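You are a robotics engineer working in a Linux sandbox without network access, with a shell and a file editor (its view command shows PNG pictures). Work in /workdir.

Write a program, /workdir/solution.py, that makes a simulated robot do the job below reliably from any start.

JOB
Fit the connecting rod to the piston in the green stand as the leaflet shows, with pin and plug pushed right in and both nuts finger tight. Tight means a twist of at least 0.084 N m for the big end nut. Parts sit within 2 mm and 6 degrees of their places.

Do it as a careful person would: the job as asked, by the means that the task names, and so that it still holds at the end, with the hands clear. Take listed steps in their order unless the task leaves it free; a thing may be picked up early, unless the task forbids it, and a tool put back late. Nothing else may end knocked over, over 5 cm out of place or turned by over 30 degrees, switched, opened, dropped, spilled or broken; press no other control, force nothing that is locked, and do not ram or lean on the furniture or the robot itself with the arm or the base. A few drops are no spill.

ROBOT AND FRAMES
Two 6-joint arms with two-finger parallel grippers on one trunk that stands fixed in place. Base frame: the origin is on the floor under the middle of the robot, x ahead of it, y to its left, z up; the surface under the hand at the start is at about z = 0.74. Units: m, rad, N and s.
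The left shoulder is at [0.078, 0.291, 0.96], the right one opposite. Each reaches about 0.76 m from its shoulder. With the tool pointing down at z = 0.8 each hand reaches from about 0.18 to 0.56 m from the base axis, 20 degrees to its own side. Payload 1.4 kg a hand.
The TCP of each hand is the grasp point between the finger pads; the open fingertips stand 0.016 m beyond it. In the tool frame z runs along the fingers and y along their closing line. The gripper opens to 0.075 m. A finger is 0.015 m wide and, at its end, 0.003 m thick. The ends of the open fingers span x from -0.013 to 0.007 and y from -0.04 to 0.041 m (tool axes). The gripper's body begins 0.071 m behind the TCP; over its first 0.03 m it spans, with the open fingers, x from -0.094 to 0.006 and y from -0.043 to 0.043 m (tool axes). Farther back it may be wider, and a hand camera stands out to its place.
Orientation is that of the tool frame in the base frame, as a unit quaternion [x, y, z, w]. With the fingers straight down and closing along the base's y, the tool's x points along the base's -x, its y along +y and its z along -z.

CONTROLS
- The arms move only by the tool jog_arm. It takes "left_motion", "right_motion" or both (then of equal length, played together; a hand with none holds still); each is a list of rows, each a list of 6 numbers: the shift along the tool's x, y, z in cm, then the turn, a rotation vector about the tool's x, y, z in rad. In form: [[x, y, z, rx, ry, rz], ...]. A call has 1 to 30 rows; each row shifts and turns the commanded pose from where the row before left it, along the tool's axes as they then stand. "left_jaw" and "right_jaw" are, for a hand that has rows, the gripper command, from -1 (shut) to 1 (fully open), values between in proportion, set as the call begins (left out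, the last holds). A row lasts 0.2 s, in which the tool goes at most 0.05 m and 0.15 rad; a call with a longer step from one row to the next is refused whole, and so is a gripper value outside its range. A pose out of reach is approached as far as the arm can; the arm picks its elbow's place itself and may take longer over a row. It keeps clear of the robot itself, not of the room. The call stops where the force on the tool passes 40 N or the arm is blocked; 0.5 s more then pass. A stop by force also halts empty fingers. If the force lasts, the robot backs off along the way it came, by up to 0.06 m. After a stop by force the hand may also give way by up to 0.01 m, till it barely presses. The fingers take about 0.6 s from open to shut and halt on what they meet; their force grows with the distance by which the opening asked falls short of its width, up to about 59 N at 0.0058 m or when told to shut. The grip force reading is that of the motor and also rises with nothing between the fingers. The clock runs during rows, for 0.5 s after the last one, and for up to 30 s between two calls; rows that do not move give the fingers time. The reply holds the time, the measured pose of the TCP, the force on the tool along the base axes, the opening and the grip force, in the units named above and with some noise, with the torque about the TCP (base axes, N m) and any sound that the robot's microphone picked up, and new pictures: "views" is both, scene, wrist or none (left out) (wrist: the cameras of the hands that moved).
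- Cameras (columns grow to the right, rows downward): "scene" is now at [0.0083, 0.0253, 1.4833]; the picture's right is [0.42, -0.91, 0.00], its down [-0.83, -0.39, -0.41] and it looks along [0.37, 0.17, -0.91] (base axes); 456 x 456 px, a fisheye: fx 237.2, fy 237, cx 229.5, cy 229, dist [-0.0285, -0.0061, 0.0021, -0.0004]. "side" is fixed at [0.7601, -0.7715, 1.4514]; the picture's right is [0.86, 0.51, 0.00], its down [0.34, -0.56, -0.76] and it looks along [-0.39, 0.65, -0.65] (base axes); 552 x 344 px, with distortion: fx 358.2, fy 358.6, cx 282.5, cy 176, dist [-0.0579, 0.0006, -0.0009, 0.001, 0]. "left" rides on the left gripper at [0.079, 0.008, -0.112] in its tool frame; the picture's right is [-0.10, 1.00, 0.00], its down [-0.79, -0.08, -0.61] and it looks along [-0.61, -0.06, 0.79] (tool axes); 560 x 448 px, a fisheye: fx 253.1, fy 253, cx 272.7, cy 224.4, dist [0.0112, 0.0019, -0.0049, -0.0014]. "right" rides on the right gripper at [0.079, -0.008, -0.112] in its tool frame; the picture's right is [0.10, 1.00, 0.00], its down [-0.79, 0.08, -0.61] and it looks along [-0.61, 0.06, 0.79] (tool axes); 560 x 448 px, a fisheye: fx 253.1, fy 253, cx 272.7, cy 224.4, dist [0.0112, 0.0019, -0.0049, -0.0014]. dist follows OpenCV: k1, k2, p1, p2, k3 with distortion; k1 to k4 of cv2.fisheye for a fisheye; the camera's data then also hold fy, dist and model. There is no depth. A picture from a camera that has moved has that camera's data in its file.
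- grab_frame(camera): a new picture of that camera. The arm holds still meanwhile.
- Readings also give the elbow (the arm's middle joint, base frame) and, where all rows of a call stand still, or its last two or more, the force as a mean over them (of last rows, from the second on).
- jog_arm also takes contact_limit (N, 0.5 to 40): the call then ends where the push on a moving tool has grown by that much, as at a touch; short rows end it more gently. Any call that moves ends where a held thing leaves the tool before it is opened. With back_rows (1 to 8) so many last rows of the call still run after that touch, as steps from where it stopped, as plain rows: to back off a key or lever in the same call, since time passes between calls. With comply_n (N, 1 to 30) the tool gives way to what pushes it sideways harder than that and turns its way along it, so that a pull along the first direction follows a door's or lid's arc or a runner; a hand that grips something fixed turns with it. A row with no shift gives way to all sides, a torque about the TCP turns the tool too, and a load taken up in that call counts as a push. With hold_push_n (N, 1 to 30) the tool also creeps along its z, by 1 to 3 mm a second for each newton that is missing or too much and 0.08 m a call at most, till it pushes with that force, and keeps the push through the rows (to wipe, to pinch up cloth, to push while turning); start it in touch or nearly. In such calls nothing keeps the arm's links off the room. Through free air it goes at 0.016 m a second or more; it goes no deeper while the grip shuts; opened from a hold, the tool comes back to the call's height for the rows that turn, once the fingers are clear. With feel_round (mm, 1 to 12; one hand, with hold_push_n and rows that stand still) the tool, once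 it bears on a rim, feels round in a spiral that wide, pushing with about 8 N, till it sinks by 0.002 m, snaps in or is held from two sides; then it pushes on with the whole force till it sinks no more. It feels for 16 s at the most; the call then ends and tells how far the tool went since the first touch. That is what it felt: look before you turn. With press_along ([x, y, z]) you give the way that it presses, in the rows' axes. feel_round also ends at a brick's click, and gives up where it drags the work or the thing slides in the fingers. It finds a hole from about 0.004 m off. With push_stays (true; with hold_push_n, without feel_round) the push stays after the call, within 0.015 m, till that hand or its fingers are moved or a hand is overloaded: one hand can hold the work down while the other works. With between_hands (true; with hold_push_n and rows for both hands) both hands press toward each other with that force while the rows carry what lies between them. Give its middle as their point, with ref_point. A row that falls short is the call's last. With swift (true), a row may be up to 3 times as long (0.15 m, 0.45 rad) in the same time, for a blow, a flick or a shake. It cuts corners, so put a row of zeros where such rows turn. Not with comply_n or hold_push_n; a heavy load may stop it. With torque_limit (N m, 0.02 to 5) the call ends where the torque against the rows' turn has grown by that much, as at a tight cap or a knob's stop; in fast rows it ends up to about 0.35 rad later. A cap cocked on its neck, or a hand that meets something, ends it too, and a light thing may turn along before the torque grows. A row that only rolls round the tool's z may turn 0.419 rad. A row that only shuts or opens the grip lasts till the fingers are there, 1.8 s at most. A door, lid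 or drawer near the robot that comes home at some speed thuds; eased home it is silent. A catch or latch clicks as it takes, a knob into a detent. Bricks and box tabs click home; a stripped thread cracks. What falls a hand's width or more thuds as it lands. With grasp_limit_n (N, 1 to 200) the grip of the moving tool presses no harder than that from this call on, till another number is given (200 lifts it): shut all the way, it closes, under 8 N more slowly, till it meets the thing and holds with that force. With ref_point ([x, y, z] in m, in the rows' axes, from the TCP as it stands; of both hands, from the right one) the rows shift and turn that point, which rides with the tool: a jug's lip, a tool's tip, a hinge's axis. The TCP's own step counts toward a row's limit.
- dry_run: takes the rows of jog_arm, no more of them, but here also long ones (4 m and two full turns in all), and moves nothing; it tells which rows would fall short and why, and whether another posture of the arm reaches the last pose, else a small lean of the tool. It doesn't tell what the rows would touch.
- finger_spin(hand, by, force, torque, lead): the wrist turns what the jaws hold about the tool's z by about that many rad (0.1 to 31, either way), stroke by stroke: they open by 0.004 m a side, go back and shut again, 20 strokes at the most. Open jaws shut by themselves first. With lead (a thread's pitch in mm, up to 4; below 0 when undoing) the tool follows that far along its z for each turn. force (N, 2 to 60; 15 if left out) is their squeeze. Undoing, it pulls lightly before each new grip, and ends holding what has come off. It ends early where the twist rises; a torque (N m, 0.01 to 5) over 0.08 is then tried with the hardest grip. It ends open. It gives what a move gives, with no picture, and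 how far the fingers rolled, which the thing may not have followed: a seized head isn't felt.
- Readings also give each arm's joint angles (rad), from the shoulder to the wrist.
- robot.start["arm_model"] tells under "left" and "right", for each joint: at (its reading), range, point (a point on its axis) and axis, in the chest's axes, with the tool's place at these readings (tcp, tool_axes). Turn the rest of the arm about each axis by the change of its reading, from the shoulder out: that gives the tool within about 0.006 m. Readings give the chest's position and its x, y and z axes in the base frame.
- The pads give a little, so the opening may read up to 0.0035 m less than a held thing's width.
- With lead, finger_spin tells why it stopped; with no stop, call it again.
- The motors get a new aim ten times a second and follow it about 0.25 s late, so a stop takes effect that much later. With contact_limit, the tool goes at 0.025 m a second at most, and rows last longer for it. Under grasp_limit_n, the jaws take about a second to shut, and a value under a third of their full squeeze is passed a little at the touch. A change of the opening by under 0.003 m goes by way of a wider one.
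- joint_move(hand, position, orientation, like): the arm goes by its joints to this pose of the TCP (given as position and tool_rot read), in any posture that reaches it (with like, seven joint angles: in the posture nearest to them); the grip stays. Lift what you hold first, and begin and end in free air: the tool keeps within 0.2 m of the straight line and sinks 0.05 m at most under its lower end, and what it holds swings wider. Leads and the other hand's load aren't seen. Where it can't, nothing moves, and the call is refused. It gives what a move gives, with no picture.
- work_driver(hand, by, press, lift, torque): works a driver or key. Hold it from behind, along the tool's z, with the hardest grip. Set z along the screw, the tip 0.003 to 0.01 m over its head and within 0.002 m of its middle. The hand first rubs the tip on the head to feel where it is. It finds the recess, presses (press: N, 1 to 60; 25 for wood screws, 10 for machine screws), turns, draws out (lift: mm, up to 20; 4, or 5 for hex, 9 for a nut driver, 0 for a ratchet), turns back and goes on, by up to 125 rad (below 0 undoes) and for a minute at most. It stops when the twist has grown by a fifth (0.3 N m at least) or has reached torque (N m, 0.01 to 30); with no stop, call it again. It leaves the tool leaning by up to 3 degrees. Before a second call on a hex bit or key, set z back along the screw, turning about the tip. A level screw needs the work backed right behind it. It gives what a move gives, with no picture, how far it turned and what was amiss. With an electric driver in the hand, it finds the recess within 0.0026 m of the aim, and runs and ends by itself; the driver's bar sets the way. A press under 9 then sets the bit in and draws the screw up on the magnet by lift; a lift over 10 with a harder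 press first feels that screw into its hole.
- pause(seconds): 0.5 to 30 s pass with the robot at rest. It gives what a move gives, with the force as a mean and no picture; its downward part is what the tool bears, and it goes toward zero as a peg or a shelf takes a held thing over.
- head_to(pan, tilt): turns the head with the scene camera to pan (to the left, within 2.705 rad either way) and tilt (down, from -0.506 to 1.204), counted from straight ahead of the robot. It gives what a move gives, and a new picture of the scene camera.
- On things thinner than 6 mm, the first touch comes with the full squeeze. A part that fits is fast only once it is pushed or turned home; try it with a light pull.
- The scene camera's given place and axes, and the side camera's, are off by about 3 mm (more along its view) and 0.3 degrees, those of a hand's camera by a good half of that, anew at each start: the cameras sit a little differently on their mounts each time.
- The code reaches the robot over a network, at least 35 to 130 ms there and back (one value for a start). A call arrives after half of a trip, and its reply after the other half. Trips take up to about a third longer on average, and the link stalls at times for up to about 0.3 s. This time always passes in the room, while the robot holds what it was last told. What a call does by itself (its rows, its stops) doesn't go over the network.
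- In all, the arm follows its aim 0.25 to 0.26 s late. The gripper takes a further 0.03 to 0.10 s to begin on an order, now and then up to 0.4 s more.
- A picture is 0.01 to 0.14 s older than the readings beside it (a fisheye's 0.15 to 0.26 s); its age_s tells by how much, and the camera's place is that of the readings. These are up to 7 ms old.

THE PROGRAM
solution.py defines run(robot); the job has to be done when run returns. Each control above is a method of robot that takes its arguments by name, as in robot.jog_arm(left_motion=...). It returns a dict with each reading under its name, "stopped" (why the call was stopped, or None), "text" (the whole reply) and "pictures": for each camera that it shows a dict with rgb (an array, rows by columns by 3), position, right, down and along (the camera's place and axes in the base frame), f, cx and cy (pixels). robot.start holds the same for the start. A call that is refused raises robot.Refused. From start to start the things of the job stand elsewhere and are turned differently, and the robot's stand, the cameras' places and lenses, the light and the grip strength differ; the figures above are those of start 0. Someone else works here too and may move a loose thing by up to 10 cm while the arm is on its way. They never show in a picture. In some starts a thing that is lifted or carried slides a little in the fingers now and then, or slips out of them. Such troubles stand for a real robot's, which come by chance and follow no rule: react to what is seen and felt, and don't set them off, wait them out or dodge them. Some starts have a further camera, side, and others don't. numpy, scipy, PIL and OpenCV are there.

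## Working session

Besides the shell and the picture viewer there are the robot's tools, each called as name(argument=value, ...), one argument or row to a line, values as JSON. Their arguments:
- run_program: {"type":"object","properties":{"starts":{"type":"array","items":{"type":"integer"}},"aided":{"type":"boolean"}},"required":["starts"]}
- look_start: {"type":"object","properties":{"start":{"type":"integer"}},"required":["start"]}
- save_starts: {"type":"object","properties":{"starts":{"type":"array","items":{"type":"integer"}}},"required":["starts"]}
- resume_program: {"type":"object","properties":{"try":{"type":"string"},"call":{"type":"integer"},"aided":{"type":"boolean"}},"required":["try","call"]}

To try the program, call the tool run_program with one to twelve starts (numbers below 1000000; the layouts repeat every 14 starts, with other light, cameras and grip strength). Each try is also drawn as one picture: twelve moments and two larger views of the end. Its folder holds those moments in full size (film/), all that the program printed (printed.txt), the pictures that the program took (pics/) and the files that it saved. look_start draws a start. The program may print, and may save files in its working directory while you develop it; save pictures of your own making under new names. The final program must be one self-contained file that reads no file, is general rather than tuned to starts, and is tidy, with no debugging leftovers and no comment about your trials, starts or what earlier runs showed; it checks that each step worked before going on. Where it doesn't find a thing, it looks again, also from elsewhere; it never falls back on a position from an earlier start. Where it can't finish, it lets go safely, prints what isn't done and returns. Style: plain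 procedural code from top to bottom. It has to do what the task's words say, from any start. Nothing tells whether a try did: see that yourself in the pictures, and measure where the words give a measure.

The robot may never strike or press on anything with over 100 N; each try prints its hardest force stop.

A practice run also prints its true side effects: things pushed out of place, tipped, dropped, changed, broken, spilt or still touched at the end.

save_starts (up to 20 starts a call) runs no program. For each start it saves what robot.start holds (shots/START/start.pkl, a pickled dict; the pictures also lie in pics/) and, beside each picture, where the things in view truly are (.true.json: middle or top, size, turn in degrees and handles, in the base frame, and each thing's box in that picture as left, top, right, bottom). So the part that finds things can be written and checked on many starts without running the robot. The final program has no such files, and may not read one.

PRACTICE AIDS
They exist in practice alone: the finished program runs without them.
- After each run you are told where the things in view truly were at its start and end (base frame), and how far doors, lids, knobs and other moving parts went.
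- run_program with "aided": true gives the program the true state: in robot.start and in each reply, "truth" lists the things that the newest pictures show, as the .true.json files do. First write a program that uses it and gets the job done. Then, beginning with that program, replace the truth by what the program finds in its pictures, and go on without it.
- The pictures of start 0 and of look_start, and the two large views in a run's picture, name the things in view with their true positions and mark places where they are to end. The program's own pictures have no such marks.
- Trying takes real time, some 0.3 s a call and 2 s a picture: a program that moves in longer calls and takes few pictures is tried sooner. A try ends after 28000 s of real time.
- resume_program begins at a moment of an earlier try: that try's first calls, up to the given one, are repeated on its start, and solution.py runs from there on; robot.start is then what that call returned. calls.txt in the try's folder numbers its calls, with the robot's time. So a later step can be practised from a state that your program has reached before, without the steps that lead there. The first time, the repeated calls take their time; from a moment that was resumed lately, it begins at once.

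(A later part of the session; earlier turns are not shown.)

```bash
cd /workdir; ls; ls src dev runs; wc -l src/*.py dev/*.py
```

```text
dev
old
pics
runs
shots
solution.py
src
start0
v
dev:
a2.py
a3.py
a4.py
a5.py
a6.py
build.sh
e1.py
e2.py
e3.py
e4.py
e5.py
fake.py
fh.py
fk.py
fk2.py
fs.py
fs2.py
kin.pkl
kin.py
layouts.pkl
lib.py
mv0.py
mv1.py
mv2.py
p1.py
p2.py
p3.py
p4.py
p5.py
par.json
parts.pkl
practice.py
shapes.py
show.py
standfits.pkl
standfits2.pkl
t1.py
t2.py
t3.py
t4.py
t5.py
vt.py
x1.py
x2.py

runs:
002_start0
003_start0
003_start1
003_start2
004_start0
004_start1
004_start2
004_start7
005_start0
005_start14
005_start28
006_start0
006_start14
006_start28
006_start42
006_start56
006_start70
007_start0
007_start1
007_start10
007_start11
007_start2
007_start3
007_start4
007_start5
007_start6
007_start7
007_start8
007_start9
008_start2
009_start0
009_start10

src:
10_math.py
20_mesh.py
30_shapes.py
40_vision.py
45_spot.py
50_arm.py
55_belief.py
60_motion.py
70_find.py
80_pick.py
   105 src/10_math.py
    70 src/20_mesh.py
    86 src/30_shapes.py
   231 src/40_vision.py
   107 src/45_spot.py
   108 src/50_arm.py
   115 src/55_belief.py
   230 src/60_motion.py
   185 src/70_find.py
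   176 src/80_pick.py
    24 dev/a2.py
    18 dev/a3.py
    25 dev/a4.py
    15 dev/a5.py
     7 dev/a6.py
    16 dev/e1.py
    19 dev/e2.py
    40 dev/e3.py
    52 dev/e4.py
    29 dev/e5.py
    19 dev/fake.py
    21 dev/fh.py
    23 dev/fk.py
    38 dev/fk2.py
    18 dev/fs.py
    16 dev/fs2.py
    49 dev/kin.py
     4 dev/lib.py
    25 dev/mv0.py
    21 dev/mv1.py
    62 dev/mv2.py
    13 dev/p1.py
    35 dev/p2.py
    13 dev/p3.py
    19 dev/p4.py
    16 dev/p5.py
    36 dev/practice.py
    52 dev/shapes.py
    19 dev/show.py
    23 dev/t1.py
     6 dev/t2.py
    21 dev/t3.py
    18 dev/t4.py
    13 dev/t5.py
    67 dev/vt.py
    25 dev/x1.py
    12 dev/x2.py
  2342 total
```

```bash
cd /workdir; cat src/10_math.py src/20_mesh.py src/30_shapes.py
```

```text
import itertools

import cv2
import numpy as np
from scipy.spatial.transform import Rotation

HANDS = ("left", "right")
MM = 0.001
DEG = np.pi / 180
BENCH = 0.74
EX, EY, EZ = np.eye(3)
STEEL, COPPER, GREEN, BLACK, CREAM, UNSEEN = range(6)


# ---------------------------------------------------------------- poses

def unit(v):
    v = np.asarray(v, float)
    return v / (np.linalg.norm(v, axis=-1, keepdims=True) + 1e-12)


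def norm(v):
    return np.linalg.norm(v, axis=-1)


def skew(v):
    return np.cross(np.eye(3), np.asarray(v, float)[..., None, :])


def rot(vector):
    angle, K = norm(vector)[..., None, None], skew(unit(vector))
    return np.eye(3) + np.sin(angle) * K + (1 - np.cos(angle)) * K @ K


def rotvec(R):
    return Rotation.from_matrix(R).as_rotvec()


def pose(R=np.eye(3), p=(0, 0, 0)):
    T = np.zeros(np.broadcast_shapes(np.shape(R)[:-2], np.shape(p)[:-1]) + (4, 4))
    T[..., :3, :3], T[..., :3, 3], T[..., 3, 3] = R, p, 1
    return T


def shift(x=0.0, y=0.0, z=0.0):
    """A shift given in mm."""
    return pose(p=np.array([x, y, z]) * MM)


def turn(vector, about=np.zeros(3)):
    R = rot(vector)
    return pose(R, about - R @ about)


def inv(T):
    return pose(T[:3, :3].T, -T[:3, :3].T @ T[:3, 3])


def apply(T, points):
    return np.asarray(points) @ T[:3, :3].T + T[:3, 3]


def square(M):
    """The rotation nearest to M."""
    u, _, vt = np.linalg.svd(M)
    return u @ vt


def nudge(T, d):
    """T shifted by d[:3] and turned by d[3:] about its own origin, both in base axes."""
    return pose(rot(d[..., 3:]) @ T[..., :3, :3], T[..., :3, 3] + d[..., :3])


def between(A, B):
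    """The d for which nudge(A, d) is B."""
    return np.r_[B[:3, 3] - A[:3, 3], rotvec(B[:3, :3] @ A[:3, :3].T)]


def blend(A, B, share):
    return nudge(A, share * between(A, B))


def carried(lever):
    """Takes a nudge about one point to the same nudge told about a point that lies a lever away."""
    A = np.zeros(lever.shape[:-1] + (6, 6)) + np.eye(6)
    A[..., :3, 3:] = -skew(lever)
    return A


def both(R):
    """A rotation that acts on both halves of a nudge."""
    return np.block([[R, 0 * R], [0 * R, R]])


def spread(mm, degrees, through=np.eye(6)):
    """Covariance of a nudge, from its usual sizes along and about the axes."""
    root = through * np.r_[np.ones(3) * mm * MM, np.ones(3) * degrees * DEG]
    return root @ root.T


def tool_axes(heading, lean, roll=0.0):
    """Fingers that lean from straight down toward a heading; the camera trails below them."""
    return rot(EZ * heading) @ rot(-EY * lean) @ np.diag([-1.0, 1, -1]) @ rot(EZ * roll)


# ---------------------------------------------------------------- meshes

def loft(rings, paint, closed=False):
    """A solid whose skin runs through a row of equal polygons (mm): its triangles and its edges."""
    rings = np.asarray(rings, float) * MM
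    n, m = rings.shape[:2]
    corners = rings.reshape(-1, 3)
    faces = [[i * m + j, i * m + (j + 1) % m, (i + 1) % n * m + (j + 1) % m, (i + 1) % n * m + j]
             for i in range(n if closed else n - 1) for j in range(m)]
    if not closed:
        faces += [list(range(m))[::-1], list(range((n - 1) * m, n * m))]
    owner = np.array([k for k, f in enumerate(faces) for _ in f[2:]])
    tri = corners[[[f[0], f[i], f[i + 1]] for f in faces for i in range(1, len(f) - 1)]]
    area = np.cross(tri[:, 1] - tri[:, 0], tri[:, 2] - tri[:, 0]) * np.sign(np.linalg.det(tri).sum())
    normal = np.zeros((len(faces), 3))
    np.add.at(normal, owner, area / MM ** 2)
    normal = unit(normal)
    sides = {}
    for k, f in enumerate(faces):
        for a, b in zip(f, f[1:] + f[:1]):
            sides.setdefault((min(a, b), max(a, b)), []).append(k)
    return dict(tri=tri, normal=normal[owner], sign=np.sign((area * normal[owner]).sum(1)),
                tri_paint=np.full(len(tri), paint), edge=corners[list(sides)],
                flanks=normal[list(sides.values())], paint=np.full(len(sides), paint))


def join(*solids):
    return {key: np.concatenate([s[key] for s in solids]) for key in solids[0]}


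def placed(solid, T):
    return dict(solid, tri=apply(T, solid["tri"]), edge=apply(T, solid["edge"]),
                normal=solid["normal"] @ T[:3, :3].T, flanks=solid["flanks"] @ T[:3, :3].T)


def plate(outline, x0, x1, paint):
    """An outline in y and z, drawn out along x."""
    return loft([[(x, y, z) for y, z in outline] for x in (x0, x1)], paint)


def cuboid(x, y, z, paint):
    return plate([(y[0], z[0]), (y[1], z[0]), (y[1], z[1]), (y[0], z[1])], *x, paint)


def round_z(profile, paint, at=(0, 0), n=24):
    """A profile in radius and z, turned about an upright axis."""
    return loft([[(at[0] + r * np.cos(a), at[1] + r * np.sin(a), z) for r, z in profile]
                 for a in np.arange(n) * 2 * np.pi / n], paint, closed=True)


def round_x(profile, paint, half=0):
    """A profile in radius and x, turned about x: all round, or its upper (1) or lower (-1) half."""
    angles = np.linspace(0, half * np.pi, 17) if half else np.arange(24) * np.pi / 12
    return loft([[(x, r * np.cos(a), r * np.sin(a)) for r, x in profile] for a in angles], paint, closed=not half)


def tube(inner, outer, start, end):
    return [(inner, start), (outer, start), (outer, end), (inner, end)]


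def hexagon(flats, z0, z1, paint, at=(0, 0), phase=0.0):
    r = flats / np.sqrt(3)
    return loft([[(at[0] + r * np.cos(a), at[1] + r * np.sin(a), z) for a in phase + np.arange(6) * np.pi / 3]
                 for z in (z0, z1)], paint)


def mirrored(half):
    return half + [(-y, z) for y, z in half[::-1]]


# ---------------------------------------------------------------- the things of the job, in mm
# Each has the axes of the stand when it is fitted: x the way the pin goes in, y from post to post, z up.

BORE_Z, JOINT_Z, CAP_TOP, STUD_TOP, STUD_Y, FACE_X = 45.4, 151.4, 175.3, 191.4, 26.15, -27.2
LEAFLET_LEAN = shift(z=5) @ turn(EY * 30.3 * DEG)


def arc(radius, z, side):
    return [(-radius * np.cos(a), z + side * radius * np.sin(a)) for a in np.linspace(0, np.pi, 17)]


def stand_mesh():
    pieces = [cuboid((-42.16, 42.16), (-72, 72), (0, 13), GREEN), round_z(tube(29.1, 32.93, 13, 23), CREAM, n=40)]
    pocket = mirrored([(16.1, 127.2), (16.1, 148.42), (12.7, 148.42), (10.16, 144.2), (10.16, 135.5)])
    for side in (1, -1):
        pieces.append(cuboid((-16.17, 16.17), (side * 33.7, side * 47.43), (13, 148.42), GREEN))
        pieces.append(loft([[(x, side * y, z) for x, z in pocket] for y in (27.5, 33.7)], STEEL))
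        pieces += [hexagon(10.08, 13, 19.4, STEEL, (x, side * 60.53)) for x in (-29.23, 29.23)]
    return join(*pieces)


def piston_mesh():
    def wall(radius, side):
        start = np.arcsin(13.08 / radius)
        return [(radius * np.cos(a), side * radius * np.sin(a)) for a in np.linspace(start, np.pi - start, 18)]

    crown = [(np.clip(30.12 * np.cos(a), FACE_X, -FACE_X), 30.12 * np.sin(a)) for a in np.arange(48) * np.pi / 24]
    pieces = [loft([[(x, y, z) for x, y in crown] for z in (14, 55.7)], STEEL),
              placed(round_x(tube(0.01, 9.11, FACE_X - 0.02, FACE_X + 1), STEEL), shift(z=BORE_Z))]
    for side in (1, -1):
        skirt = wall(30.12, side) + wall(26.17, side)[::-1]
        pieces.append(loft([[(x, y, z) for x, y in skirt] for z in (55.6, 67.77)], STEEL))
        pieces.append(plate(mirrored([(12.9, 55.5), (9.13, 58.6)]), side * 10.37, side * 27.17, STEEL))
    solid = join(*pieces)
    solid["paint"][(np.abs(solid["edge"][..., 2] / MM - 55.6) < 0.2).all(1)] = UNSEEN
    return solid


def rod_mesh():
    big_end = mirrored([(33, 106), (33, 90.3), (21.2, 90.3), (10.15, 79.6)]) + arc(17.23, 106, -1)
    eye = [(8.7, -8.7), (11.4, -8.7), (12.1, -8), (12.1, 8), (11.4, 8.7), (8.7, 8.7)]
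    stud = [(0.01, 106), (3.8, 106), (3.8, 145), (2.8, 146), (0.01, 146)]
    return join(plate(big_end, -9.1, 9.1, STEEL), plate(mirrored([(6.28, 9), (9.74, 79.61)]), -5.1, 5.1, STEEL),
                round_x(eye, STEEL), *[round_z(stud, UNSEEN, (0, y), 12) for y in (-STUD_Y, STUD_Y)])


def shell_mesh(half=-1, flange=10.2):
    side = [(14.55, 12.55), (20, 12.55), (20, flange), (16.9, flange)]
    return round_x([(r, -x) for r, x in side] + side[::-1], COPPER, half)


def cap_mesh():
    outline = mirrored([(33, 0), (33, 23.8), (19.34, 23.8), (19.34, 16.5), (9.1, 22.8)]) + arc(16.5, 0, 1)
    holes = [round_z(tube(0.01, 4.56, 22.8, 23.81), STEEL, (0, y), 16) for y in (-STUD_Y, STUD_Y)]
    return join(plate(outline, -9.33, 9.33, STEEL), shell_mesh(1, 9.33), *holes)


def hand_mesh(gap):
    sections = [(13.84, 6.25, -6.37, 3.02), (-15, 8.31, -27.39, 6.15), (-45, 8.57, -45.38, 18.28),
                (-60, 9.55, -75.78, 23.23)]
    fingers = [loft([[(x, side * (gap / 2 + y), z) for x, y in ((a, 0), (a, thick), (b, 0.6 * thick), (b, 0))]
                     for z, a, b, thick in sections], BLACK) for side in (1, -1)]
    return join(*fingers, cuboid((-94, 2), (-46, 46), (-80, -63), UNSEEN))


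MESH = dict(
    stand=stand_mesh(), piston=piston_mesh(), rod=rod_mesh(), shell=shell_mesh(), cap=cap_mesh(),
    pin=round_x([(5.4, -20.5), (7.05, -20.5), (7.9, -19.65), (7.9, 19.65), (7.05, 20.5), (5.4, 20.5)], STEEL),
    plug=round_x([(0.01, -10), (7.7, -10), (8.15, -9.5), (8.15, -3), (4.73, -3), (4.73, 8.5), (3.3, 10), (0.01, 10)],
                 COPPER),
    nut=join(hexagon(13.2, 0, 12.5, BLACK), round_z(tube(0.01, 4.85, 11.5, 12.51), BLACK, n=16)),
    block=join(cuboid((-27.8, 27.8), (-73, 73), (0, 8.8), CREAM),
               *[cuboid((-12.9, 12.9), (y - 1.3, y + 1.3), (8.8, 12.2), CREAM) for y in (-31.3, -60.5)]),
    leaflet=join(placed(cuboid((0, 3), (-211, 211), (0, 302), CREAM), LEAFLET_LEAN),
                 cuboid((0, 193), (-211, 211), (0, 3), UNSEEN)))

BOXES = dict(
    stand=[((-43, -72, 0), (43, 72, 20)), ((-16.5, 27.5, 0), (16.5, 47.5, 148.5)),
           ((-16.5, -47.5, 0), (16.5, -27.5, 148.5))],
    piston=[((-27.5, -30, 0), (27.5, 30, 68))],
    rod=[((-9, -12, -12), (9, 12, 82)), ((-9.5, -33, 84), (9.5, 33, 106)), ((-4, -30, 106), (4, 30, 146))],
    shell=[((-12.5, -20, -20), (12.5, 20, 0))], cap=[((-12.5, -33, 0), (12.5, 33, 24))],
    pin=[((-20.5, -8, -8), (20.5, 8, 8))], plug=[((-10, -8, -8), (10, 8, 8))],
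    nut=[((-7.5, -6.5, 0), (7.5, 6.5, 12.5))], block=[((-28, -73, 0), (28, 73, 10))])
```

```bash
cd /workdir; cat src/40_vision.py src/45_spot.py
```

```text
# ---------------------------------------------------------------- cameras

def make_view(picture, camera_pose):
    """A picture with the pose of its camera; 'masks' lists meshes that hide things in it."""
    image = picture["rgb"].astype(np.float32)
    fine = image - cv2.GaussianBlur(image, (0, 0), 1.5)
    grain = 1.5 * np.median(np.abs(fine[image.sum(2) > 60]))
    return dict(image=image, grain=max(grain, 0.7), T=camera_pose, masks=[], dist=np.array(picture["dist"]),
                focal=np.array([picture["f"], picture["fy"]]), centre=np.array([picture["cx"], picture["cy"]]))


def stated_pose(picture):
    return pose(square(np.array([picture["right"], picture["down"], picture["along"]]).T), picture["position"])


def fisheye(view, angle):
    k, a2 = view["dist"], angle ** 2
    return 1 + a2 * (k[0] + a2 * (k[1] + a2 * (k[2] + a2 * k[3])))


def project(view, points):
    p = (points - view["T"][:3, 3]) @ view["T"][:3, :3]
    r = np.hypot(p[..., 0], p[..., 1]) + 1e-12
    angle = np.minimum(np.arctan2(r, p[..., 2]), 1.4)
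    return p[..., :2] * (angle * fisheye(view, angle) / r)[..., None] * view["focal"] + view["centre"]


def rays(view, pixels):
    d = (pixels - view["centre"]) / view["focal"]
    angle = r = np.minimum(norm(d), 1.3)
    for _ in range(4):
        angle = r / fisheye(view, angle)
    local = np.concatenate([unit(d) * np.sin(angle)[..., None], np.cos(angle)[..., None]], -1)
    return local @ view["T"][:3, :3].T


def on_level(view, pixels, z):
    """Where the pixels' rays meet a level plane."""
    d, eye = rays(view, pixels), view["T"][:3, 3]
    return eye + d * ((z - eye[2]) / np.minimum(d[..., 2], -1e-3))[..., None]


def in_frame(view, pixels, border=4):
    size = np.array(view["image"].shape[1::-1])
    inside = ((pixels > border) & (pixels < size - 1 - border)).all(-1)
    return inside & (norm((pixels - view["centre"]) / view["focal"]) < 1.04)


def lookup(image, pixels):
    pixels = pixels.astype(np.float32)
    return cv2.remap(image, pixels[..., 0], pixels[..., 1], cv2.INTER_LINEAR, borderMode=cv2.BORDER_REPLICATE)


# ---------------------------------------------------------------- fitting meshes to the edges in pictures

def hidden(eye, points, solid, slack=0.4 * MM):
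    """Which points the solid hides from the eye."""
    corners = solid["tri"] - eye
    volume = np.linalg.det(corners)
    front = ((corners[:, 0] * solid["normal"]).sum(1) < 0) & (np.abs(volume) > 1e-13)
    corners = corners[front]
    dual = np.cross(corners[:, [1, 2, 0]], corners[:, [2, 0, 1]]) / volume[front, None, None]
    sight = points - eye
    sight = (sight - slack * unit(sight)).T
    a, b, c = (dual[:, i] @ sight for i in range(3))
    return solid["sign"][front] @ ((a > 0) & (b > 0) & (c > 0) & (a + b + c > 1)) > 0


def edge_samples(view, solid, masks=(), spacing=3.0):
    """Points on the visible edges of a placed solid, with each edge's outward normal in the picture."""
    eye = view["T"][:3, 3]
    facing = np.einsum("efk,ek->ef", solid["flanks"], eye - solid["edge"].mean(1)) > 0
    rim = facing[:, 0] != facing[:, 1]
    crease = facing.all(1) & ((solid["flanks"][:, 0] * solid["flanks"][:, 1]).sum(1) < 0.85)
    chosen = np.flatnonzero((rim | crease) & (solid["paint"] != UNSEEN))
    ends = project(view, solid["edge"][chosen])
    length = norm(ends[:, 1] - ends[:, 0]) + 1e-6
    run = np.cumsum(length)
    marks = np.arange(spacing / 2, run[-1], spacing)
    which = np.searchsorted(run, marks)
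    index, share = chosen[which], 1 - (run[which] - marks) / length[which]
    a, b = solid["edge"][index, 0], solid["edge"][index, 1]
    point = a + share[:, None] * (b - a)
    lifted = point + 0.05 * MM * unit(solid["flanks"][index].sum(1))
    pixel = project(view, point)
    normal = unit(project(view, point + 0.1 * MM * unit(b - a)) - pixel)[:, ::-1] * [1, -1]
    normal *= np.where(((project(view, lifted) - pixel) * normal).sum(1) < 0, -1, 1)[:, None]
    keep = in_frame(view, pixel)
    for other in (solid, *masks, *view["masks"]):
        keep[keep] = ~hidden(eye, lifted[keep], other)
    found = dict(point=point, pixel=pixel, normal=normal, rim=rim[index], paint=solid["paint"][index],
                 index=index, share=share)
    return {key: value[keep] for key, value in found.items()}


def edge_offsets(view, samples, reach):
    """For each sample, how far along its normal the picture has an edge, and how clear that is (0 to 1)."""
    normal, step = samples["normal"], 0.5
    offsets = np.arange(-reach - 1.5, reach + 1.6, step)
    line = samples["pixel"][:, None] + offsets[:, None] * normal[:, None]
    tangent = (normal[:, ::-1] * [1, -1])[:, None]
    profile = sum(lookup(view["image"], line + side * tangent) for side in (-1.2, 0, 1.2)) / 3
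    profile = profile ** 2 / (2 * profile.mean((1, 2), keepdims=True) + 2)
    slope = profile[:, 3:] - profile[:, :-3]
    grey = slope.mean(2, keepdims=True)
    slope = np.sqrt(grey[..., 0] ** 2 + 3 * ((slope - grey) ** 2).mean(2))
    before, here, after = slope[:, :-2], slope[:, 1:-1], slope[:, 2:]
    offsets = (offsets[3:] + offsets[:-3])[1:-1] / 2
    clear = here ** 2 / (here ** 2 + (2 + 2 * view["grain"]) ** 2)
    merit = ((here >= before) & (here > after)) * clear * here ** 0.3 * np.exp(-(offsets / reach) ** 2)
    best = (np.arange(len(merit)), merit.argmax(1))
    peak = 0.5 * (after - before)[best] / np.maximum((2 * here - before - after)[best], 1e-6)
    return offsets[best[1]] + step * np.clip(peak, -0.5, 0.5), clear[best] ** 2 * (merit[best] > 0)


def crowded(samples):
    """Samples with another edge so near that the picture blurs the two into one."""
    apart = samples["pixel"][None] - samples["pixel"][:, None]
    normal = samples["normal"]
    across = np.abs((apart * normal[:, None]).sum(2))
    return ((across > 0.6) & (across < 2.8) & (norm(apart) < 3.2) & (np.abs(normal @ normal.T) > 0.9)).any(1)


def pixel_rates(view, samples, about):
    """How far each sample moves along its normal (px) as its solid is nudged about a point."""
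    point, normal = samples["point"], samples["normal"]
    rate = np.stack([((project(view, point + 1e-5 * e) - samples["pixel"]) * normal).sum(1) for e in np.eye(3)], 1)
    return np.hstack([rate, np.cross(point - about, rate)]) / 1e-5


def edge_terms(view, solid, masks, reach):
    """Samples of a placed solid, their offsets to the picture's edges (px), and their weights."""
    samples = edge_samples(view, solid, masks, spacing=2.0 if reach < 3 else 3.0)
    if "only" in view:
        keep = samples["rim"] & (samples["paint"] == view["only"])
        samples = {key: value[keep] for key, value in samples.items()}
    if not len(samples["point"]):
        return samples, np.zeros(0), np.zeros(0)
    offset, clear = edge_offsets(view, samples, reach)
    trust = np.where(crowded(samples), 0.15, 1.0) * np.where(samples["rim"], 1.0, 0.5)
    samples["match"] = np.sqrt(clear) * np.exp(-0.5 * (offset / 0.7) ** 2)
    samples["trust"] = trust
    return samples, offset, clear * trust


def fit(views, solid, guess, covariance, masks=(), reaches=(7, 5, 4, 3, 2.5, 2, 2), begin=None):
    """The pose of a solid, near the guess, that lays its edges on those in the views.

    Returns the pose, the information that the pictures hold about it, and the share of edges that match."""
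    T = guess if begin is None else begin
    stiffness = np.linalg.inv(covariance)
    for reach in reaches:
        here = placed(solid, T)
        terms = [(view, *edge_terms(view, here, masks, reach)) for view in views]
        terms = [t for t in terms if len(t[2])]
        if sum(len(t[2]) for t in terms) < 8:
            return guess, np.zeros((6, 6)), 0.0
        rates = np.vstack([pixel_rates(view, samples, T[:3, 3]) for view, samples, _, _ in terms])
        offset, weight = (np.concatenate([t[i] for t in terms]) for i in (2, 3))
        step = np.zeros(6)
        for scale in reach * np.array([0.6, 0.4, 0.25, 0.25]):
            w = weight / (1 + ((offset - rates @ step) / scale) ** 2) ** 2 / (0.3 * reach) ** 2
            information = rates.T @ (rates * w[:, None])
            step = np.linalg.solve(information + stiffness, rates.T @ (w * offset) + stiffness @ between(T, guess))
        T = nudge(T, step)
    match, trust = (np.concatenate([t[1][key] for t in terms]) for key in ("match", "trust"))
    return T, information, float(match @ trust / trust.sum())


def search(view, solid, guess, covariance, masks):
    """Like fit, from several beginnings where the guess may be many pixels off."""
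    middle = apply(guess, solid["edge"].mean((0, 1)))
    pixel = project(view, middle)
    rates = (project(view, middle + 1e-4 * np.eye(3)) - pixel).T / 1e-4 @ carried(middle - guess[:3, 3])[:3]
    doubt = np.sqrt(np.linalg.eigvalsh(rates @ covariance @ rates.T)[-1])
    masks = [m for m in masks if overlap(view, placed(solid, guess), m, 3 * doubt + 8)]
    if doubt < 2.5:
        return fit([view], solid, guess, covariance, masks, reaches=(5, 4, 3, 2.5, 2, 2))
    steps = likely_shifts(view, edge_samples(view, placed(solid, guess), masks), int(min(3 * doubt, 60)))
    fits = [fit([view], solid, guess, covariance, masks, begin=swung(view, guess, pixel, step)) for step in steps]
    return max(fits, key=lambda f: f[2] - 0.004 * between(guess, f[0]) @ np.linalg.solve(covariance, between(guess, f[0])))


def overlap(view, a, b, border):
    a, b = project(view, a["edge"][:, 0]), project(view, b["edge"][:, 0])
    return (a.min(0) < b.max(0) + border).all() and (b.min(0) < a.max(0) + border).all()


def edge_maps(view):
    """For each of six directions, how clearly the picture has an edge across it."""
    if "edges" not in view:
        image = cv2.GaussianBlur(view["image"], (0, 0), 0.8)
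        dx, dy = (cv2.Sobel(image, cv2.CV_32F, *order) / 8 for order in ((1, 0), (0, 1)))
        xx, xy, yy = (dx * dx).sum(2), (dx * dy).sum(2), (dy * dy).sum(2)
        floor = 3 * (1 + view["grain"]) ** 2
        view["edges"] = [cv2.GaussianBlur(np.float32((np.cos(a) * (xx - yy) + np.sin(a) * 2 * xy) / (xx + yy + floor)),
                                          (0, 0), 1.0) for a in np.arange(6) * np.pi / 3]
    return view["edges"]


def gathered(shade, pixels, weights, reach):
    """For each shift up to the reach, what the weighted pixels gather from a one-channel image."""
    spots = np.round(pixels).astype(int)
    low = spots.min(0)
    stamp = np.zeros(np.ptp(spots, axis=0)[::-1] + 1, np.float32)
    np.add.at(stamp, tuple((spots - low).T[::-1]), weights)
    size = np.array(stamp.shape[::-1]) + 2 * reach
    patch = cv2.warpAffine(shade, np.c_[np.eye(2), reach - low], tuple(map(int, size)), flags=cv2.INTER_NEAREST)
    return cv2.matchTemplate(patch, stamp, cv2.TM_CCORR)


def likely_shifts(view, samples, reach):
    """No shift, and the two shifts (px) that lay the samples best on the picture's edges."""
    sector = np.round(np.arctan2(*samples["normal"].T[::-1]) / (np.pi / 6)).astype(int) % 6
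    total = np.zeros((2 * reach + 1,) * 2, np.float32)
    for i in np.unique(sector):
        total += gathered(edge_maps(view)[i], samples["pixel"][sector == i], 1.0, reach)
    steps = [np.zeros(2)]
    for _ in range(2):
        at = cv2.minMaxLoc(total)[3]
        cv2.circle(total, at, 6, -1e9, -1)
        steps += [np.subtract(at, reach)] * int(norm(np.subtract(at, reach)) > 3)
    return steps


def swung(view, T, pixel, step):
    """T swung about the camera so that what showed at a pixel shows a step away."""
    a, b = rays(view, np.array([pixel, pixel + step]))
    return turn(unit(np.cross(a, b)) * np.arccos(min(a @ b, 1)), view["T"][:3, 3]) @ T


# ---------------------------------------------------------------- spotting things on the bench by colour and outline

PAINT = dict(stand=GREEN, leaflet=CREAM, block=CREAM, rod=STEEL, cap=STEEL, pin=STEEL, shell=COPPER, plug=COPPER,
             nut=BLACK)
SPOTTED = dict(block=0.5, rod=0.42, cap=0.33, pin=0.3, shell=0.15, plug=0.1, nut=0.25)

# The ways in which each thing can rest on the bench, the usual one first, and the turn after which each repeats.
ON_END, UPSIDE_DOWN = turn(-EY * 90 * DEG), turn(EX * 180 * DEG)
RESTS = dict(
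    stand=[(shift(), 180)], leaflet=[(shift(), 360)], block=[(shift(), 180)], rod=[(shift(z=9.3) @ ON_END, 360)],
    cap=[(shift(), 180), (shift(z=12.5) @ ON_END, 360), (shift(z=23.8) @ UPSIDE_DOWN, 180)],
    shell=[(shift(z=20), 180), (shift(z=12.5) @ ON_END, 360), (UPSIDE_DOWN, 180)],
    pin=[(shift(z=7.9), 180)], plug=[(shift(z=8.1), 360), (shift(z=10) @ ON_END, 15)],
    nut=[(shift(), 60), (shift(z=6.5) @ turn(EX * 90 * DEG), 180)])


def grown(mask, border):
    return cv2.dilate(np.uint8(mask), np.ones((2 * border + 1,) * 2, np.uint8)) > 0


def silhouette(view, solid, border=0):
    """A mask of the pixels that a placed solid covers, and where its corner lies in the picture."""
    front = ((solid["tri"][:, 0] - view["T"][:3, 3]) * solid["normal"]).sum(1) < 0
    corners = project(view, solid["tri"][front])
    low = np.floor(corners.min((0, 1))).astype(int) - border
    count = np.zeros(2 * (np.ceil(corners.max((0, 1))).astype(int) + border + 1 - low)[::-1], np.int16)
    for triangle, sign in zip(np.int32((corners - low + 0.25) * 32), solid["sign"][front]):
        count += cv2.fillConvexPoly(np.zeros_like(count), triangle, int(sign), shift=4)
    return cv2.resize(np.float32(count > 0), None, fx=0.5, fy=0.5, interpolation=cv2.INTER_AREA) > 0.6, low


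def covered(view, solids, border):
    """A mask of the whole picture: the pixels on or near these solids."""
    mask = np.zeros(view["image"].shape[:2], np.uint8)
    for solid in solids:
        ahead = ((solid["tri"] - view["T"][:3, 3]) @ view["T"][:3, 2] > 0.02).all(1)
        for triangle in project(view, solid["tri"][ahead]):
            cv2.fillConvexPoly(mask, np.int32(triangle * 16), 1, shift=4)
    return grown(mask, border)


def paint_maps(view, known, area):
    """How much each pixel looks like each paint and like bare bench, within an area and apart from known solids.

    An area is a pose on the bench and half its length and width."""
    pixels = np.moveaxis(np.indices(view["image"].shape[:2])[::-1], 0, -1).astype(float)
    free = in_frame(view, pixels) & ~covered(view, known, 1) & ~covered(view, view["masks"], 4)
    free &= (np.abs(apply(inv(area[0]), on_level(view, pixels, BENCH))[..., :2]) < area[1]).all(-1)
    r, g, b = np.moveaxis(np.log(cv2.GaussianBlur(view["image"], (0, 0), 0.6) + 6), -1, 0)
    light, warm, green = (r + g + b) / 3, r - b, g - (r + b) / 2
    bare = free & (warm <= np.percentile(warm[free], 45) + 0.05) if free.any() else ~free
    near = cv2.GaussianBlur(np.float32(bare), (0, 0), 14) + 1e-4
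    light, warm, green = (x - np.median(x[bare]) for x in (light, warm, green))
    light, warm = (x - cv2.GaussianBlur(np.float32(x * bare), (0, 0), 14) / near for x in (light, warm))

    def ramp(x, low, high):
        return np.float32(np.clip((x - low) / (high - low), 0, 1))

    copper, leafy = ramp(warm, 0.55, 0.9), ramp(green, 0.1, 0.25) * ramp(warm, 0.6, 0.4)
    maps = {GREEN: leafy, COPPER: copper, BLACK: ramp(light, -0.2, -0.6) * (1 - leafy) * (1 - copper),
            CREAM: ramp(light, 0.1, 0.3) * ramp(warm, 0.1, 0.25), STEEL: ramp(warm, 0.07, 0.2) * (1 - leafy)}
    bench = ramp(np.abs(light), 0.4, 0.2) * ramp(warm, 0.2, 0.07)
    return {paint: shade * free for paint, shade in maps.items()}, np.where(free, bench, np.float32(0.1))


def spot(view, sort, known, area, rests):
    """Likely resting poses of a sort of thing in an area, best first, each with a score up to 1."""
    maps, bench = paint_maps(view, known, area)
    shade, solid, found = maps[PAINT[sort]], MESH[sort], []
    size = np.sort(np.ptp(solid["edge"], axis=(0, 1))) * view["focal"][0] / norm((view["T"] - area[0])[:3, 3])
    heat = cv2.GaussianBlur(shade, (0, 0), size[1] / 4) * cv2.blur(bench, (int(2 * size[2]) + 3,) * 2)
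    rim = int(np.clip(size[0] / 4, 2, 6))
    for _ in range(6):
        _, peak, _, pixel = cv2.minMaxLoc(heat)
        cv2.circle(heat, pixel, int(0.6 * size[2] + 2), 0, -1)
        if peak < 0.02:
            break
        tried = []
        for rest, period in rests:
            for yaw in np.arange(0, period, 10) * DEG:
                T = turn(EZ * yaw) @ rest
                centre = (apply(T, solid["edge"]).min((0, 1)) + apply(T, solid["edge"]).max((0, 1))) / 2
                T[:3, 3] += on_level(view, np.array(pixel), BENCH + centre[2]) - centre
                inside, low = silhouette(view, placed(solid, T), rim + 2)
                ring = grown(inside, rim + 1) & ~grown(inside, 1)
                if not inside.any():
                    continue
                reach = int(0.35 * size[2] + 2)
                a, b = (gathered(image, np.argwhere(mask)[:, ::-1] + low, 1 / mask.sum(), reach)
                        for image, mask in ((shade, inside), (0.5 * (bench + 1 - shade), ring)))
                _, score, _, at = cv2.minMaxLoc(a * b * b)
                ends = on_level(view, np.array([pixel, np.add(pixel, at) - reach]), BENCH + centre[2])
                tried.append((score, pose(p=ends[1] - ends[0]) @ T))
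        found += sorted(tried, key=lambda entry: -entry[0])[:1]
    return sorted(found, key=lambda entry: -entry[0])


def best_fit(view, solid, guesses, covariance, masks, random, rounds):
    """The best of many fits that begin near the guesses, or near the best one so far."""
    fits = [fit([view], solid, T, covariance, masks) for T in guesses]
    for _ in range(rounds):
        T = nudge(max(fits, key=lambda f: f[2])[0], random.multivariate_normal(np.zeros(6), covariance))
        fits.append(fit([view], solid, T, covariance, masks))
    T, _, score = max(fits, key=lambda f: f[2], default=(None, None, 0.0))
    return T, score
```

```bash
cd /workdir; cat src/50_arm.py src/55_belief.py
```

```text
# ---------------------------------------------------------------- the arms' geometry

# What an arm's readings may be off by, as usual value and spread: per joint an offset, a scale, a sag per N m
# and a play; then a nudge of the hand on its wrist and one of the arm on its foot.
ERROR_MEAN = np.r_[np.zeros(12), 0, 1.4, 1, 4, 9, 0, -2.4, -1.3, -0.5, -1.1, -1.2, -1.6, np.zeros(12)] * 1e-3
ERROR_SPREAD = np.r_[20, 20, 20, 35, 35, 35, [4] * 6, 0.1, 0.6, 1, 6, 5, 1, [0.6] * 6,
                     [1.5] * 3, [4] * 3, [6] * 3, [20] * 3] * 1e-3
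STIFFNESS = np.array([80, 80, 80, 10, 10, 10])


def make_arm(start, hand):
    """Link lengths and joint limits, with the joints counted alike on both arms."""
    model = start["arm_model"][hand]
    real = [0, 1, 3, 4, 5, 6]
    point = np.array(model["point"])[real] + start["chest position"]
    axis = np.array(model["axis"])[real]
    tool = pose(square(np.array(model["tool_axes"]).T), np.add(model["tcp"], start["chest position"]))
    wrist = point[4] + axis[4] * ((point[5] - point[4]) @ axis[4])
    arm = dict(hand=hand, base=np.r_[point[0, :2], point[1, 2]], wrist=apply(inv(tool), wrist),
               links=[norm((point[1] - point[0])[:2]), norm(point[2] - point[1]), norm(point[3] - point[2]),
                      norm(wrist - point[3])], limits=np.zeros((6, 2)))
    q = ideal_joints(arm, tool)[0]
    sense = np.sign((skeleton(arm, q)[2] * axis).sum(1))
    room = np.array(model["range"])[real] - np.array(model["at"])[real, None]
    arm["limits"] = np.sort(q[:, None] + sense[:, None] * room, axis=1)
    arm["limits"][2, 0] = 0.2
    arm.update(error=ERROR_MEAN.copy(), way=np.zeros(6), gap=75.0, holds=None)
    return arm


def skeleton(arm, q):
    """Tool poses as read, joint places and joint axes, for joint angles of any leading shape."""
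    q = np.asarray(q)[..., None]
    out = np.cos(q[..., 0, :]) * EX + np.sin(q[..., 0, :]) * EY
    side = np.cross(EZ, out)
    places = [arm["base"] + 0 * out, arm["base"] + arm["links"][0] * out]
    for i in (1, 2, 3):
        pitch = q[..., 1:i + 1, :].sum(-2)
        link = np.sin(pitch) * out + np.cos(pitch) * EZ
        places.append(places[-1] + arm["links"][i] * link)
    under = np.cross(side, link)
    z = np.cos(q[..., 4, :]) * link - np.sin(q[..., 4, :]) * side
    x = np.cos(q[..., 5, :]) * under + np.sin(q[..., 5, :]) * np.cross(z, under)
    R = np.stack([x, np.cross(z, x), z], -1)
    return (pose(R, places[-1] - R @ arm["wrist"]), np.stack(places + places[-1:], -2),
            np.stack([EZ + 0 * out, side, side, side, under, z], -2))


def ideal_joints(arm, T):
    """Joint angles for tool poses as read, and the angle to spare at the nearest limit (below 0: out of reach)."""
    inset, upper, fore, last = arm["links"]
    wrist = T[..., :3, 3] + T[..., :3, :3] @ arm["wrist"] - arm["base"]
    out = unit(wrist * [1, 1, 0])
    side = np.cross(EZ, out)
    x, z = T[..., :3, 0], T[..., :3, 2]
    swing = np.arcsin(np.clip(-(z * side).sum(-1), -1, 1))
    pitch = np.pi - np.arctan2((z * out).sum(-1), -z[..., 2])
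    under = np.cos(pitch)[..., None] * out - np.sin(pitch)[..., None] * EZ
    roll = np.arctan2((x * np.cross(z, under)).sum(-1), (x * under).sum(-1))
    r = norm(wrist[..., :2]) - inset - last * np.sin(pitch)
    h = wrist[..., 2] - last * np.cos(pitch)
    stretch = (r * r + h * h - upper ** 2 - fore ** 2) / (2 * upper * fore)
    elbow = np.arccos(np.clip(stretch, -1, 1))
    lift = np.arctan2(r, h) - np.arctan2(fore * np.sin(elbow), upper + fore * np.cos(elbow))
    q = np.stack([np.arctan2(out[..., 1], out[..., 0]), lift, elbow, pitch - lift - elbow, swing, roll], -1)
    return q, np.minimum(q - arm["limits"][:, 0], arm["limits"][:, 1] - q).min(-1)


def statics(arm, q):
    """The tool's pose as read, how each joint nudges it, and the torque of the arm's weight on each joint."""
    T, places, axes = skeleton(arm, q)
    rates = np.concatenate([np.cross(axes, T[..., None, :3, 3] - places), axes], -1).swapaxes(-1, -2)
    grip = T[..., None, :3, :] @ [-0.04, 0, -0.08, 1]
    centres = np.concatenate([(places[..., :5, :] + places[..., 1:, :]) / 2, grip], -2)
    borne = np.triu(np.ones((6, 6))) * [0, 14.7, 9.8, 4.4, 3.4, 5.9]
    moment = borne @ centres - borne.sum(1)[:, None] * places
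    return T, rates, (np.cross(moment, -EZ) * axes).sum(-1)


def error_rates(arm, q, way):
    """The tool's pose as read, and how each of the arm's errors nudges the true one away from it."""
    T, rates, weight = statics(arm, q)
    factors = [np.ones(6), q - [0, 0.8, 1.2, 0.5, 0, 0], weight, way]
    return T, np.concatenate([*(rates * f[..., None, :] for f in factors), both(T[..., :3, :3]),
                              carried(T[..., :3, 3] - arm["base"])], -1)


def tool_at(arm, q=None):
    """The true pose of the tool, now or at other joint readings."""
    T, rates = error_rates(arm, arm["q"] if q is None else q, arm["way"])
    return nudge(T, rates @ arm["error"])


def joints_for(arm, T, way=np.zeros(6)):
    """The joint readings at which the tool truly has these poses, and the angle to spare."""
    q, spare = ideal_joints(arm, T)
    for _ in range(2):
        q, spare = ideal_joints(arm, nudge(T, -error_rates(arm, q, way)[1] @ arm["error"]))
    return q, spare


def friction_lag(arm, q, way):
    """How far each joint trails its command while it turns this way."""
    weight = statics(arm, q)[2]
    band = np.array([6, 6, 10, 10, 9.5, 10.5]) + np.array([0, 1.7, 0.9, 6.4, 10, 0]) * np.abs(weight)
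    return (band * way + [0, -2.5, -2.5, 0, 0, 0]) * 1e-3


# ---------------------------------------------------------------- what is known, and how well
# One covariance covers the errors of both arms and a nudge of every thing. The stand sets the frame.

THINGS = ("stand", "piston", "rod", "pin", "plug", "shell", "cap", "nut 1", "nut 2", "block")


class Unfinished(Exception):
    """A step did not work."""


def slot(name):
    """Where an arm or a thing sits in the covariance."""
    n = len(ERROR_MEAN)
    if name in HANDS:
        return slice(n * HANDS.index(name), n * HANDS.index(name) + n)
    return slice(2 * n + 6 * THINGS.index(name), 2 * n + 6 * THINGS.index(name) + 6)


def kind(name):
    return name.split()[0]


def read_pose(reply, hand):
    return pose(Rotation.from_quat(reply[hand + "_tool_rot"]).as_matrix(), reply[hand + "_position"])


def take_readings(job, reply):
    for hand in HANDS:
        arm = job[hand]
        arm["read"] = read_pose(reply, hand)
        arm["q"] = ideal_joints(arm, arm["read"])[0]
        arm["gap"] = reply[hand + "_finger_gap"] / MM


def make_job(robot):
    variance = np.r_[ERROR_SPREAD, ERROR_SPREAD, np.zeros(6 * len(THINGS))] ** 2
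    job = dict(robot=robot, cov=np.diag(variance), at={}, furniture=[], fitted=[], racked=["pin", "plug"],
               random=np.random.default_rng(0))
    for hand in HANDS:
        job[hand] = make_arm(robot.start, hand)
        job[hand]["mount"] = inv(read_pose(robot.start, hand)) @ stated_pose(robot.start["pictures"][hand])
    take_readings(job, robot.start)
    return job


def holder(job, name):
    return next((job[hand] for hand in HANDS if job[hand]["holds"] == name), None)


def where(job, name):
    arm = holder(job, name)
    return tool_at(arm) @ arm["grip"] if arm else job["at"][name]


def believe(job, name, T, covariance):
    """Start afresh with a thing that no hand holds."""
    job["at"][name] = T
    job["cov"][slot(name)] = job["cov"][:, slot(name)] = 0
    job["cov"][slot(name), slot(name)] = covariance


def others(job, name):
    """The meshes of the known things that may hide this one."""
    return [placed(MESH[kind(other)], where(job, other)) for other in job["at"] if other != name]


def look(job, arm):
    """A new picture from a hand's camera."""
    picture = job["robot"].grab_frame(camera=arm["hand"])["pictures"][arm["hand"]]
    view = make_view(picture, tool_at(arm) @ arm["mount"])
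    view["arm"] = arm
    return aimed(job, view)


def aimed(job, view):
    """The view with its camera and the hands in it where they are now believed to be."""
    view["T"] = tool_at(view["arm"]) @ view["arm"]["mount"]
    view["masks"] = [placed(hand_mesh(job[hand]["gap"] + more), tool_at(job[hand]) @ shift(x, 0, 1))
                     for hand in HANDS for more, x in ((-2, -1), (2, 1))]
    return view


def sight(job, view, name, least=0.45):
    """Fit a resting thing in a hand's picture and, if it matches, learn from that about it and the arm."""
    arm, guess, solid = aimed(job, view)["arm"], job["at"][name], MESH[kind(name)]
    T, rates = error_rates(arm, arm["q"], arm["way"])
    carry = carried(guess[:3, 3] - T[:3, 3])
    H = np.zeros((6, len(job["cov"])))
    H[:, slot(name)], H[:, slot(arm["hand"])] = np.eye(6), -carry @ rates
    before = H @ job["cov"] @ H.T + spread(0.35, 0.11, carry)
    found, information, score = search(view, solid, guess, before, others(job, name))
    if score >= least:
        after = np.linalg.inv(np.linalg.inv(before) + information)
        gain = job["cov"] @ H.T @ np.linalg.inv(before)
        step = gain @ between(guess, found)
        job["cov"] -= gain @ (before - after) @ gain.T
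        for hand in HANDS:
            job[hand]["error"] += step[slot(hand)]
        for other in job["at"]:
            job["at"][other] = nudge(job["at"][other], step[slot(other)])
    return score >= least


def sight_held(job, view, covariance):
    """Fit the held thing in its own hand's picture; the covariance is in the thing's axes."""
    arm = aimed(job, view)["arm"]
    name = arm["holds"]
    guess = where(job, name)
    axes = both(guess[:3, :3])
    found, _, score = search(view, MESH[kind(name)], guess, axes @ covariance @ axes.T, others(job, name))
    if score >= 0.4:
        arm["grip"] = inv(tool_at(arm)) @ found
    return score >= 0.4
```

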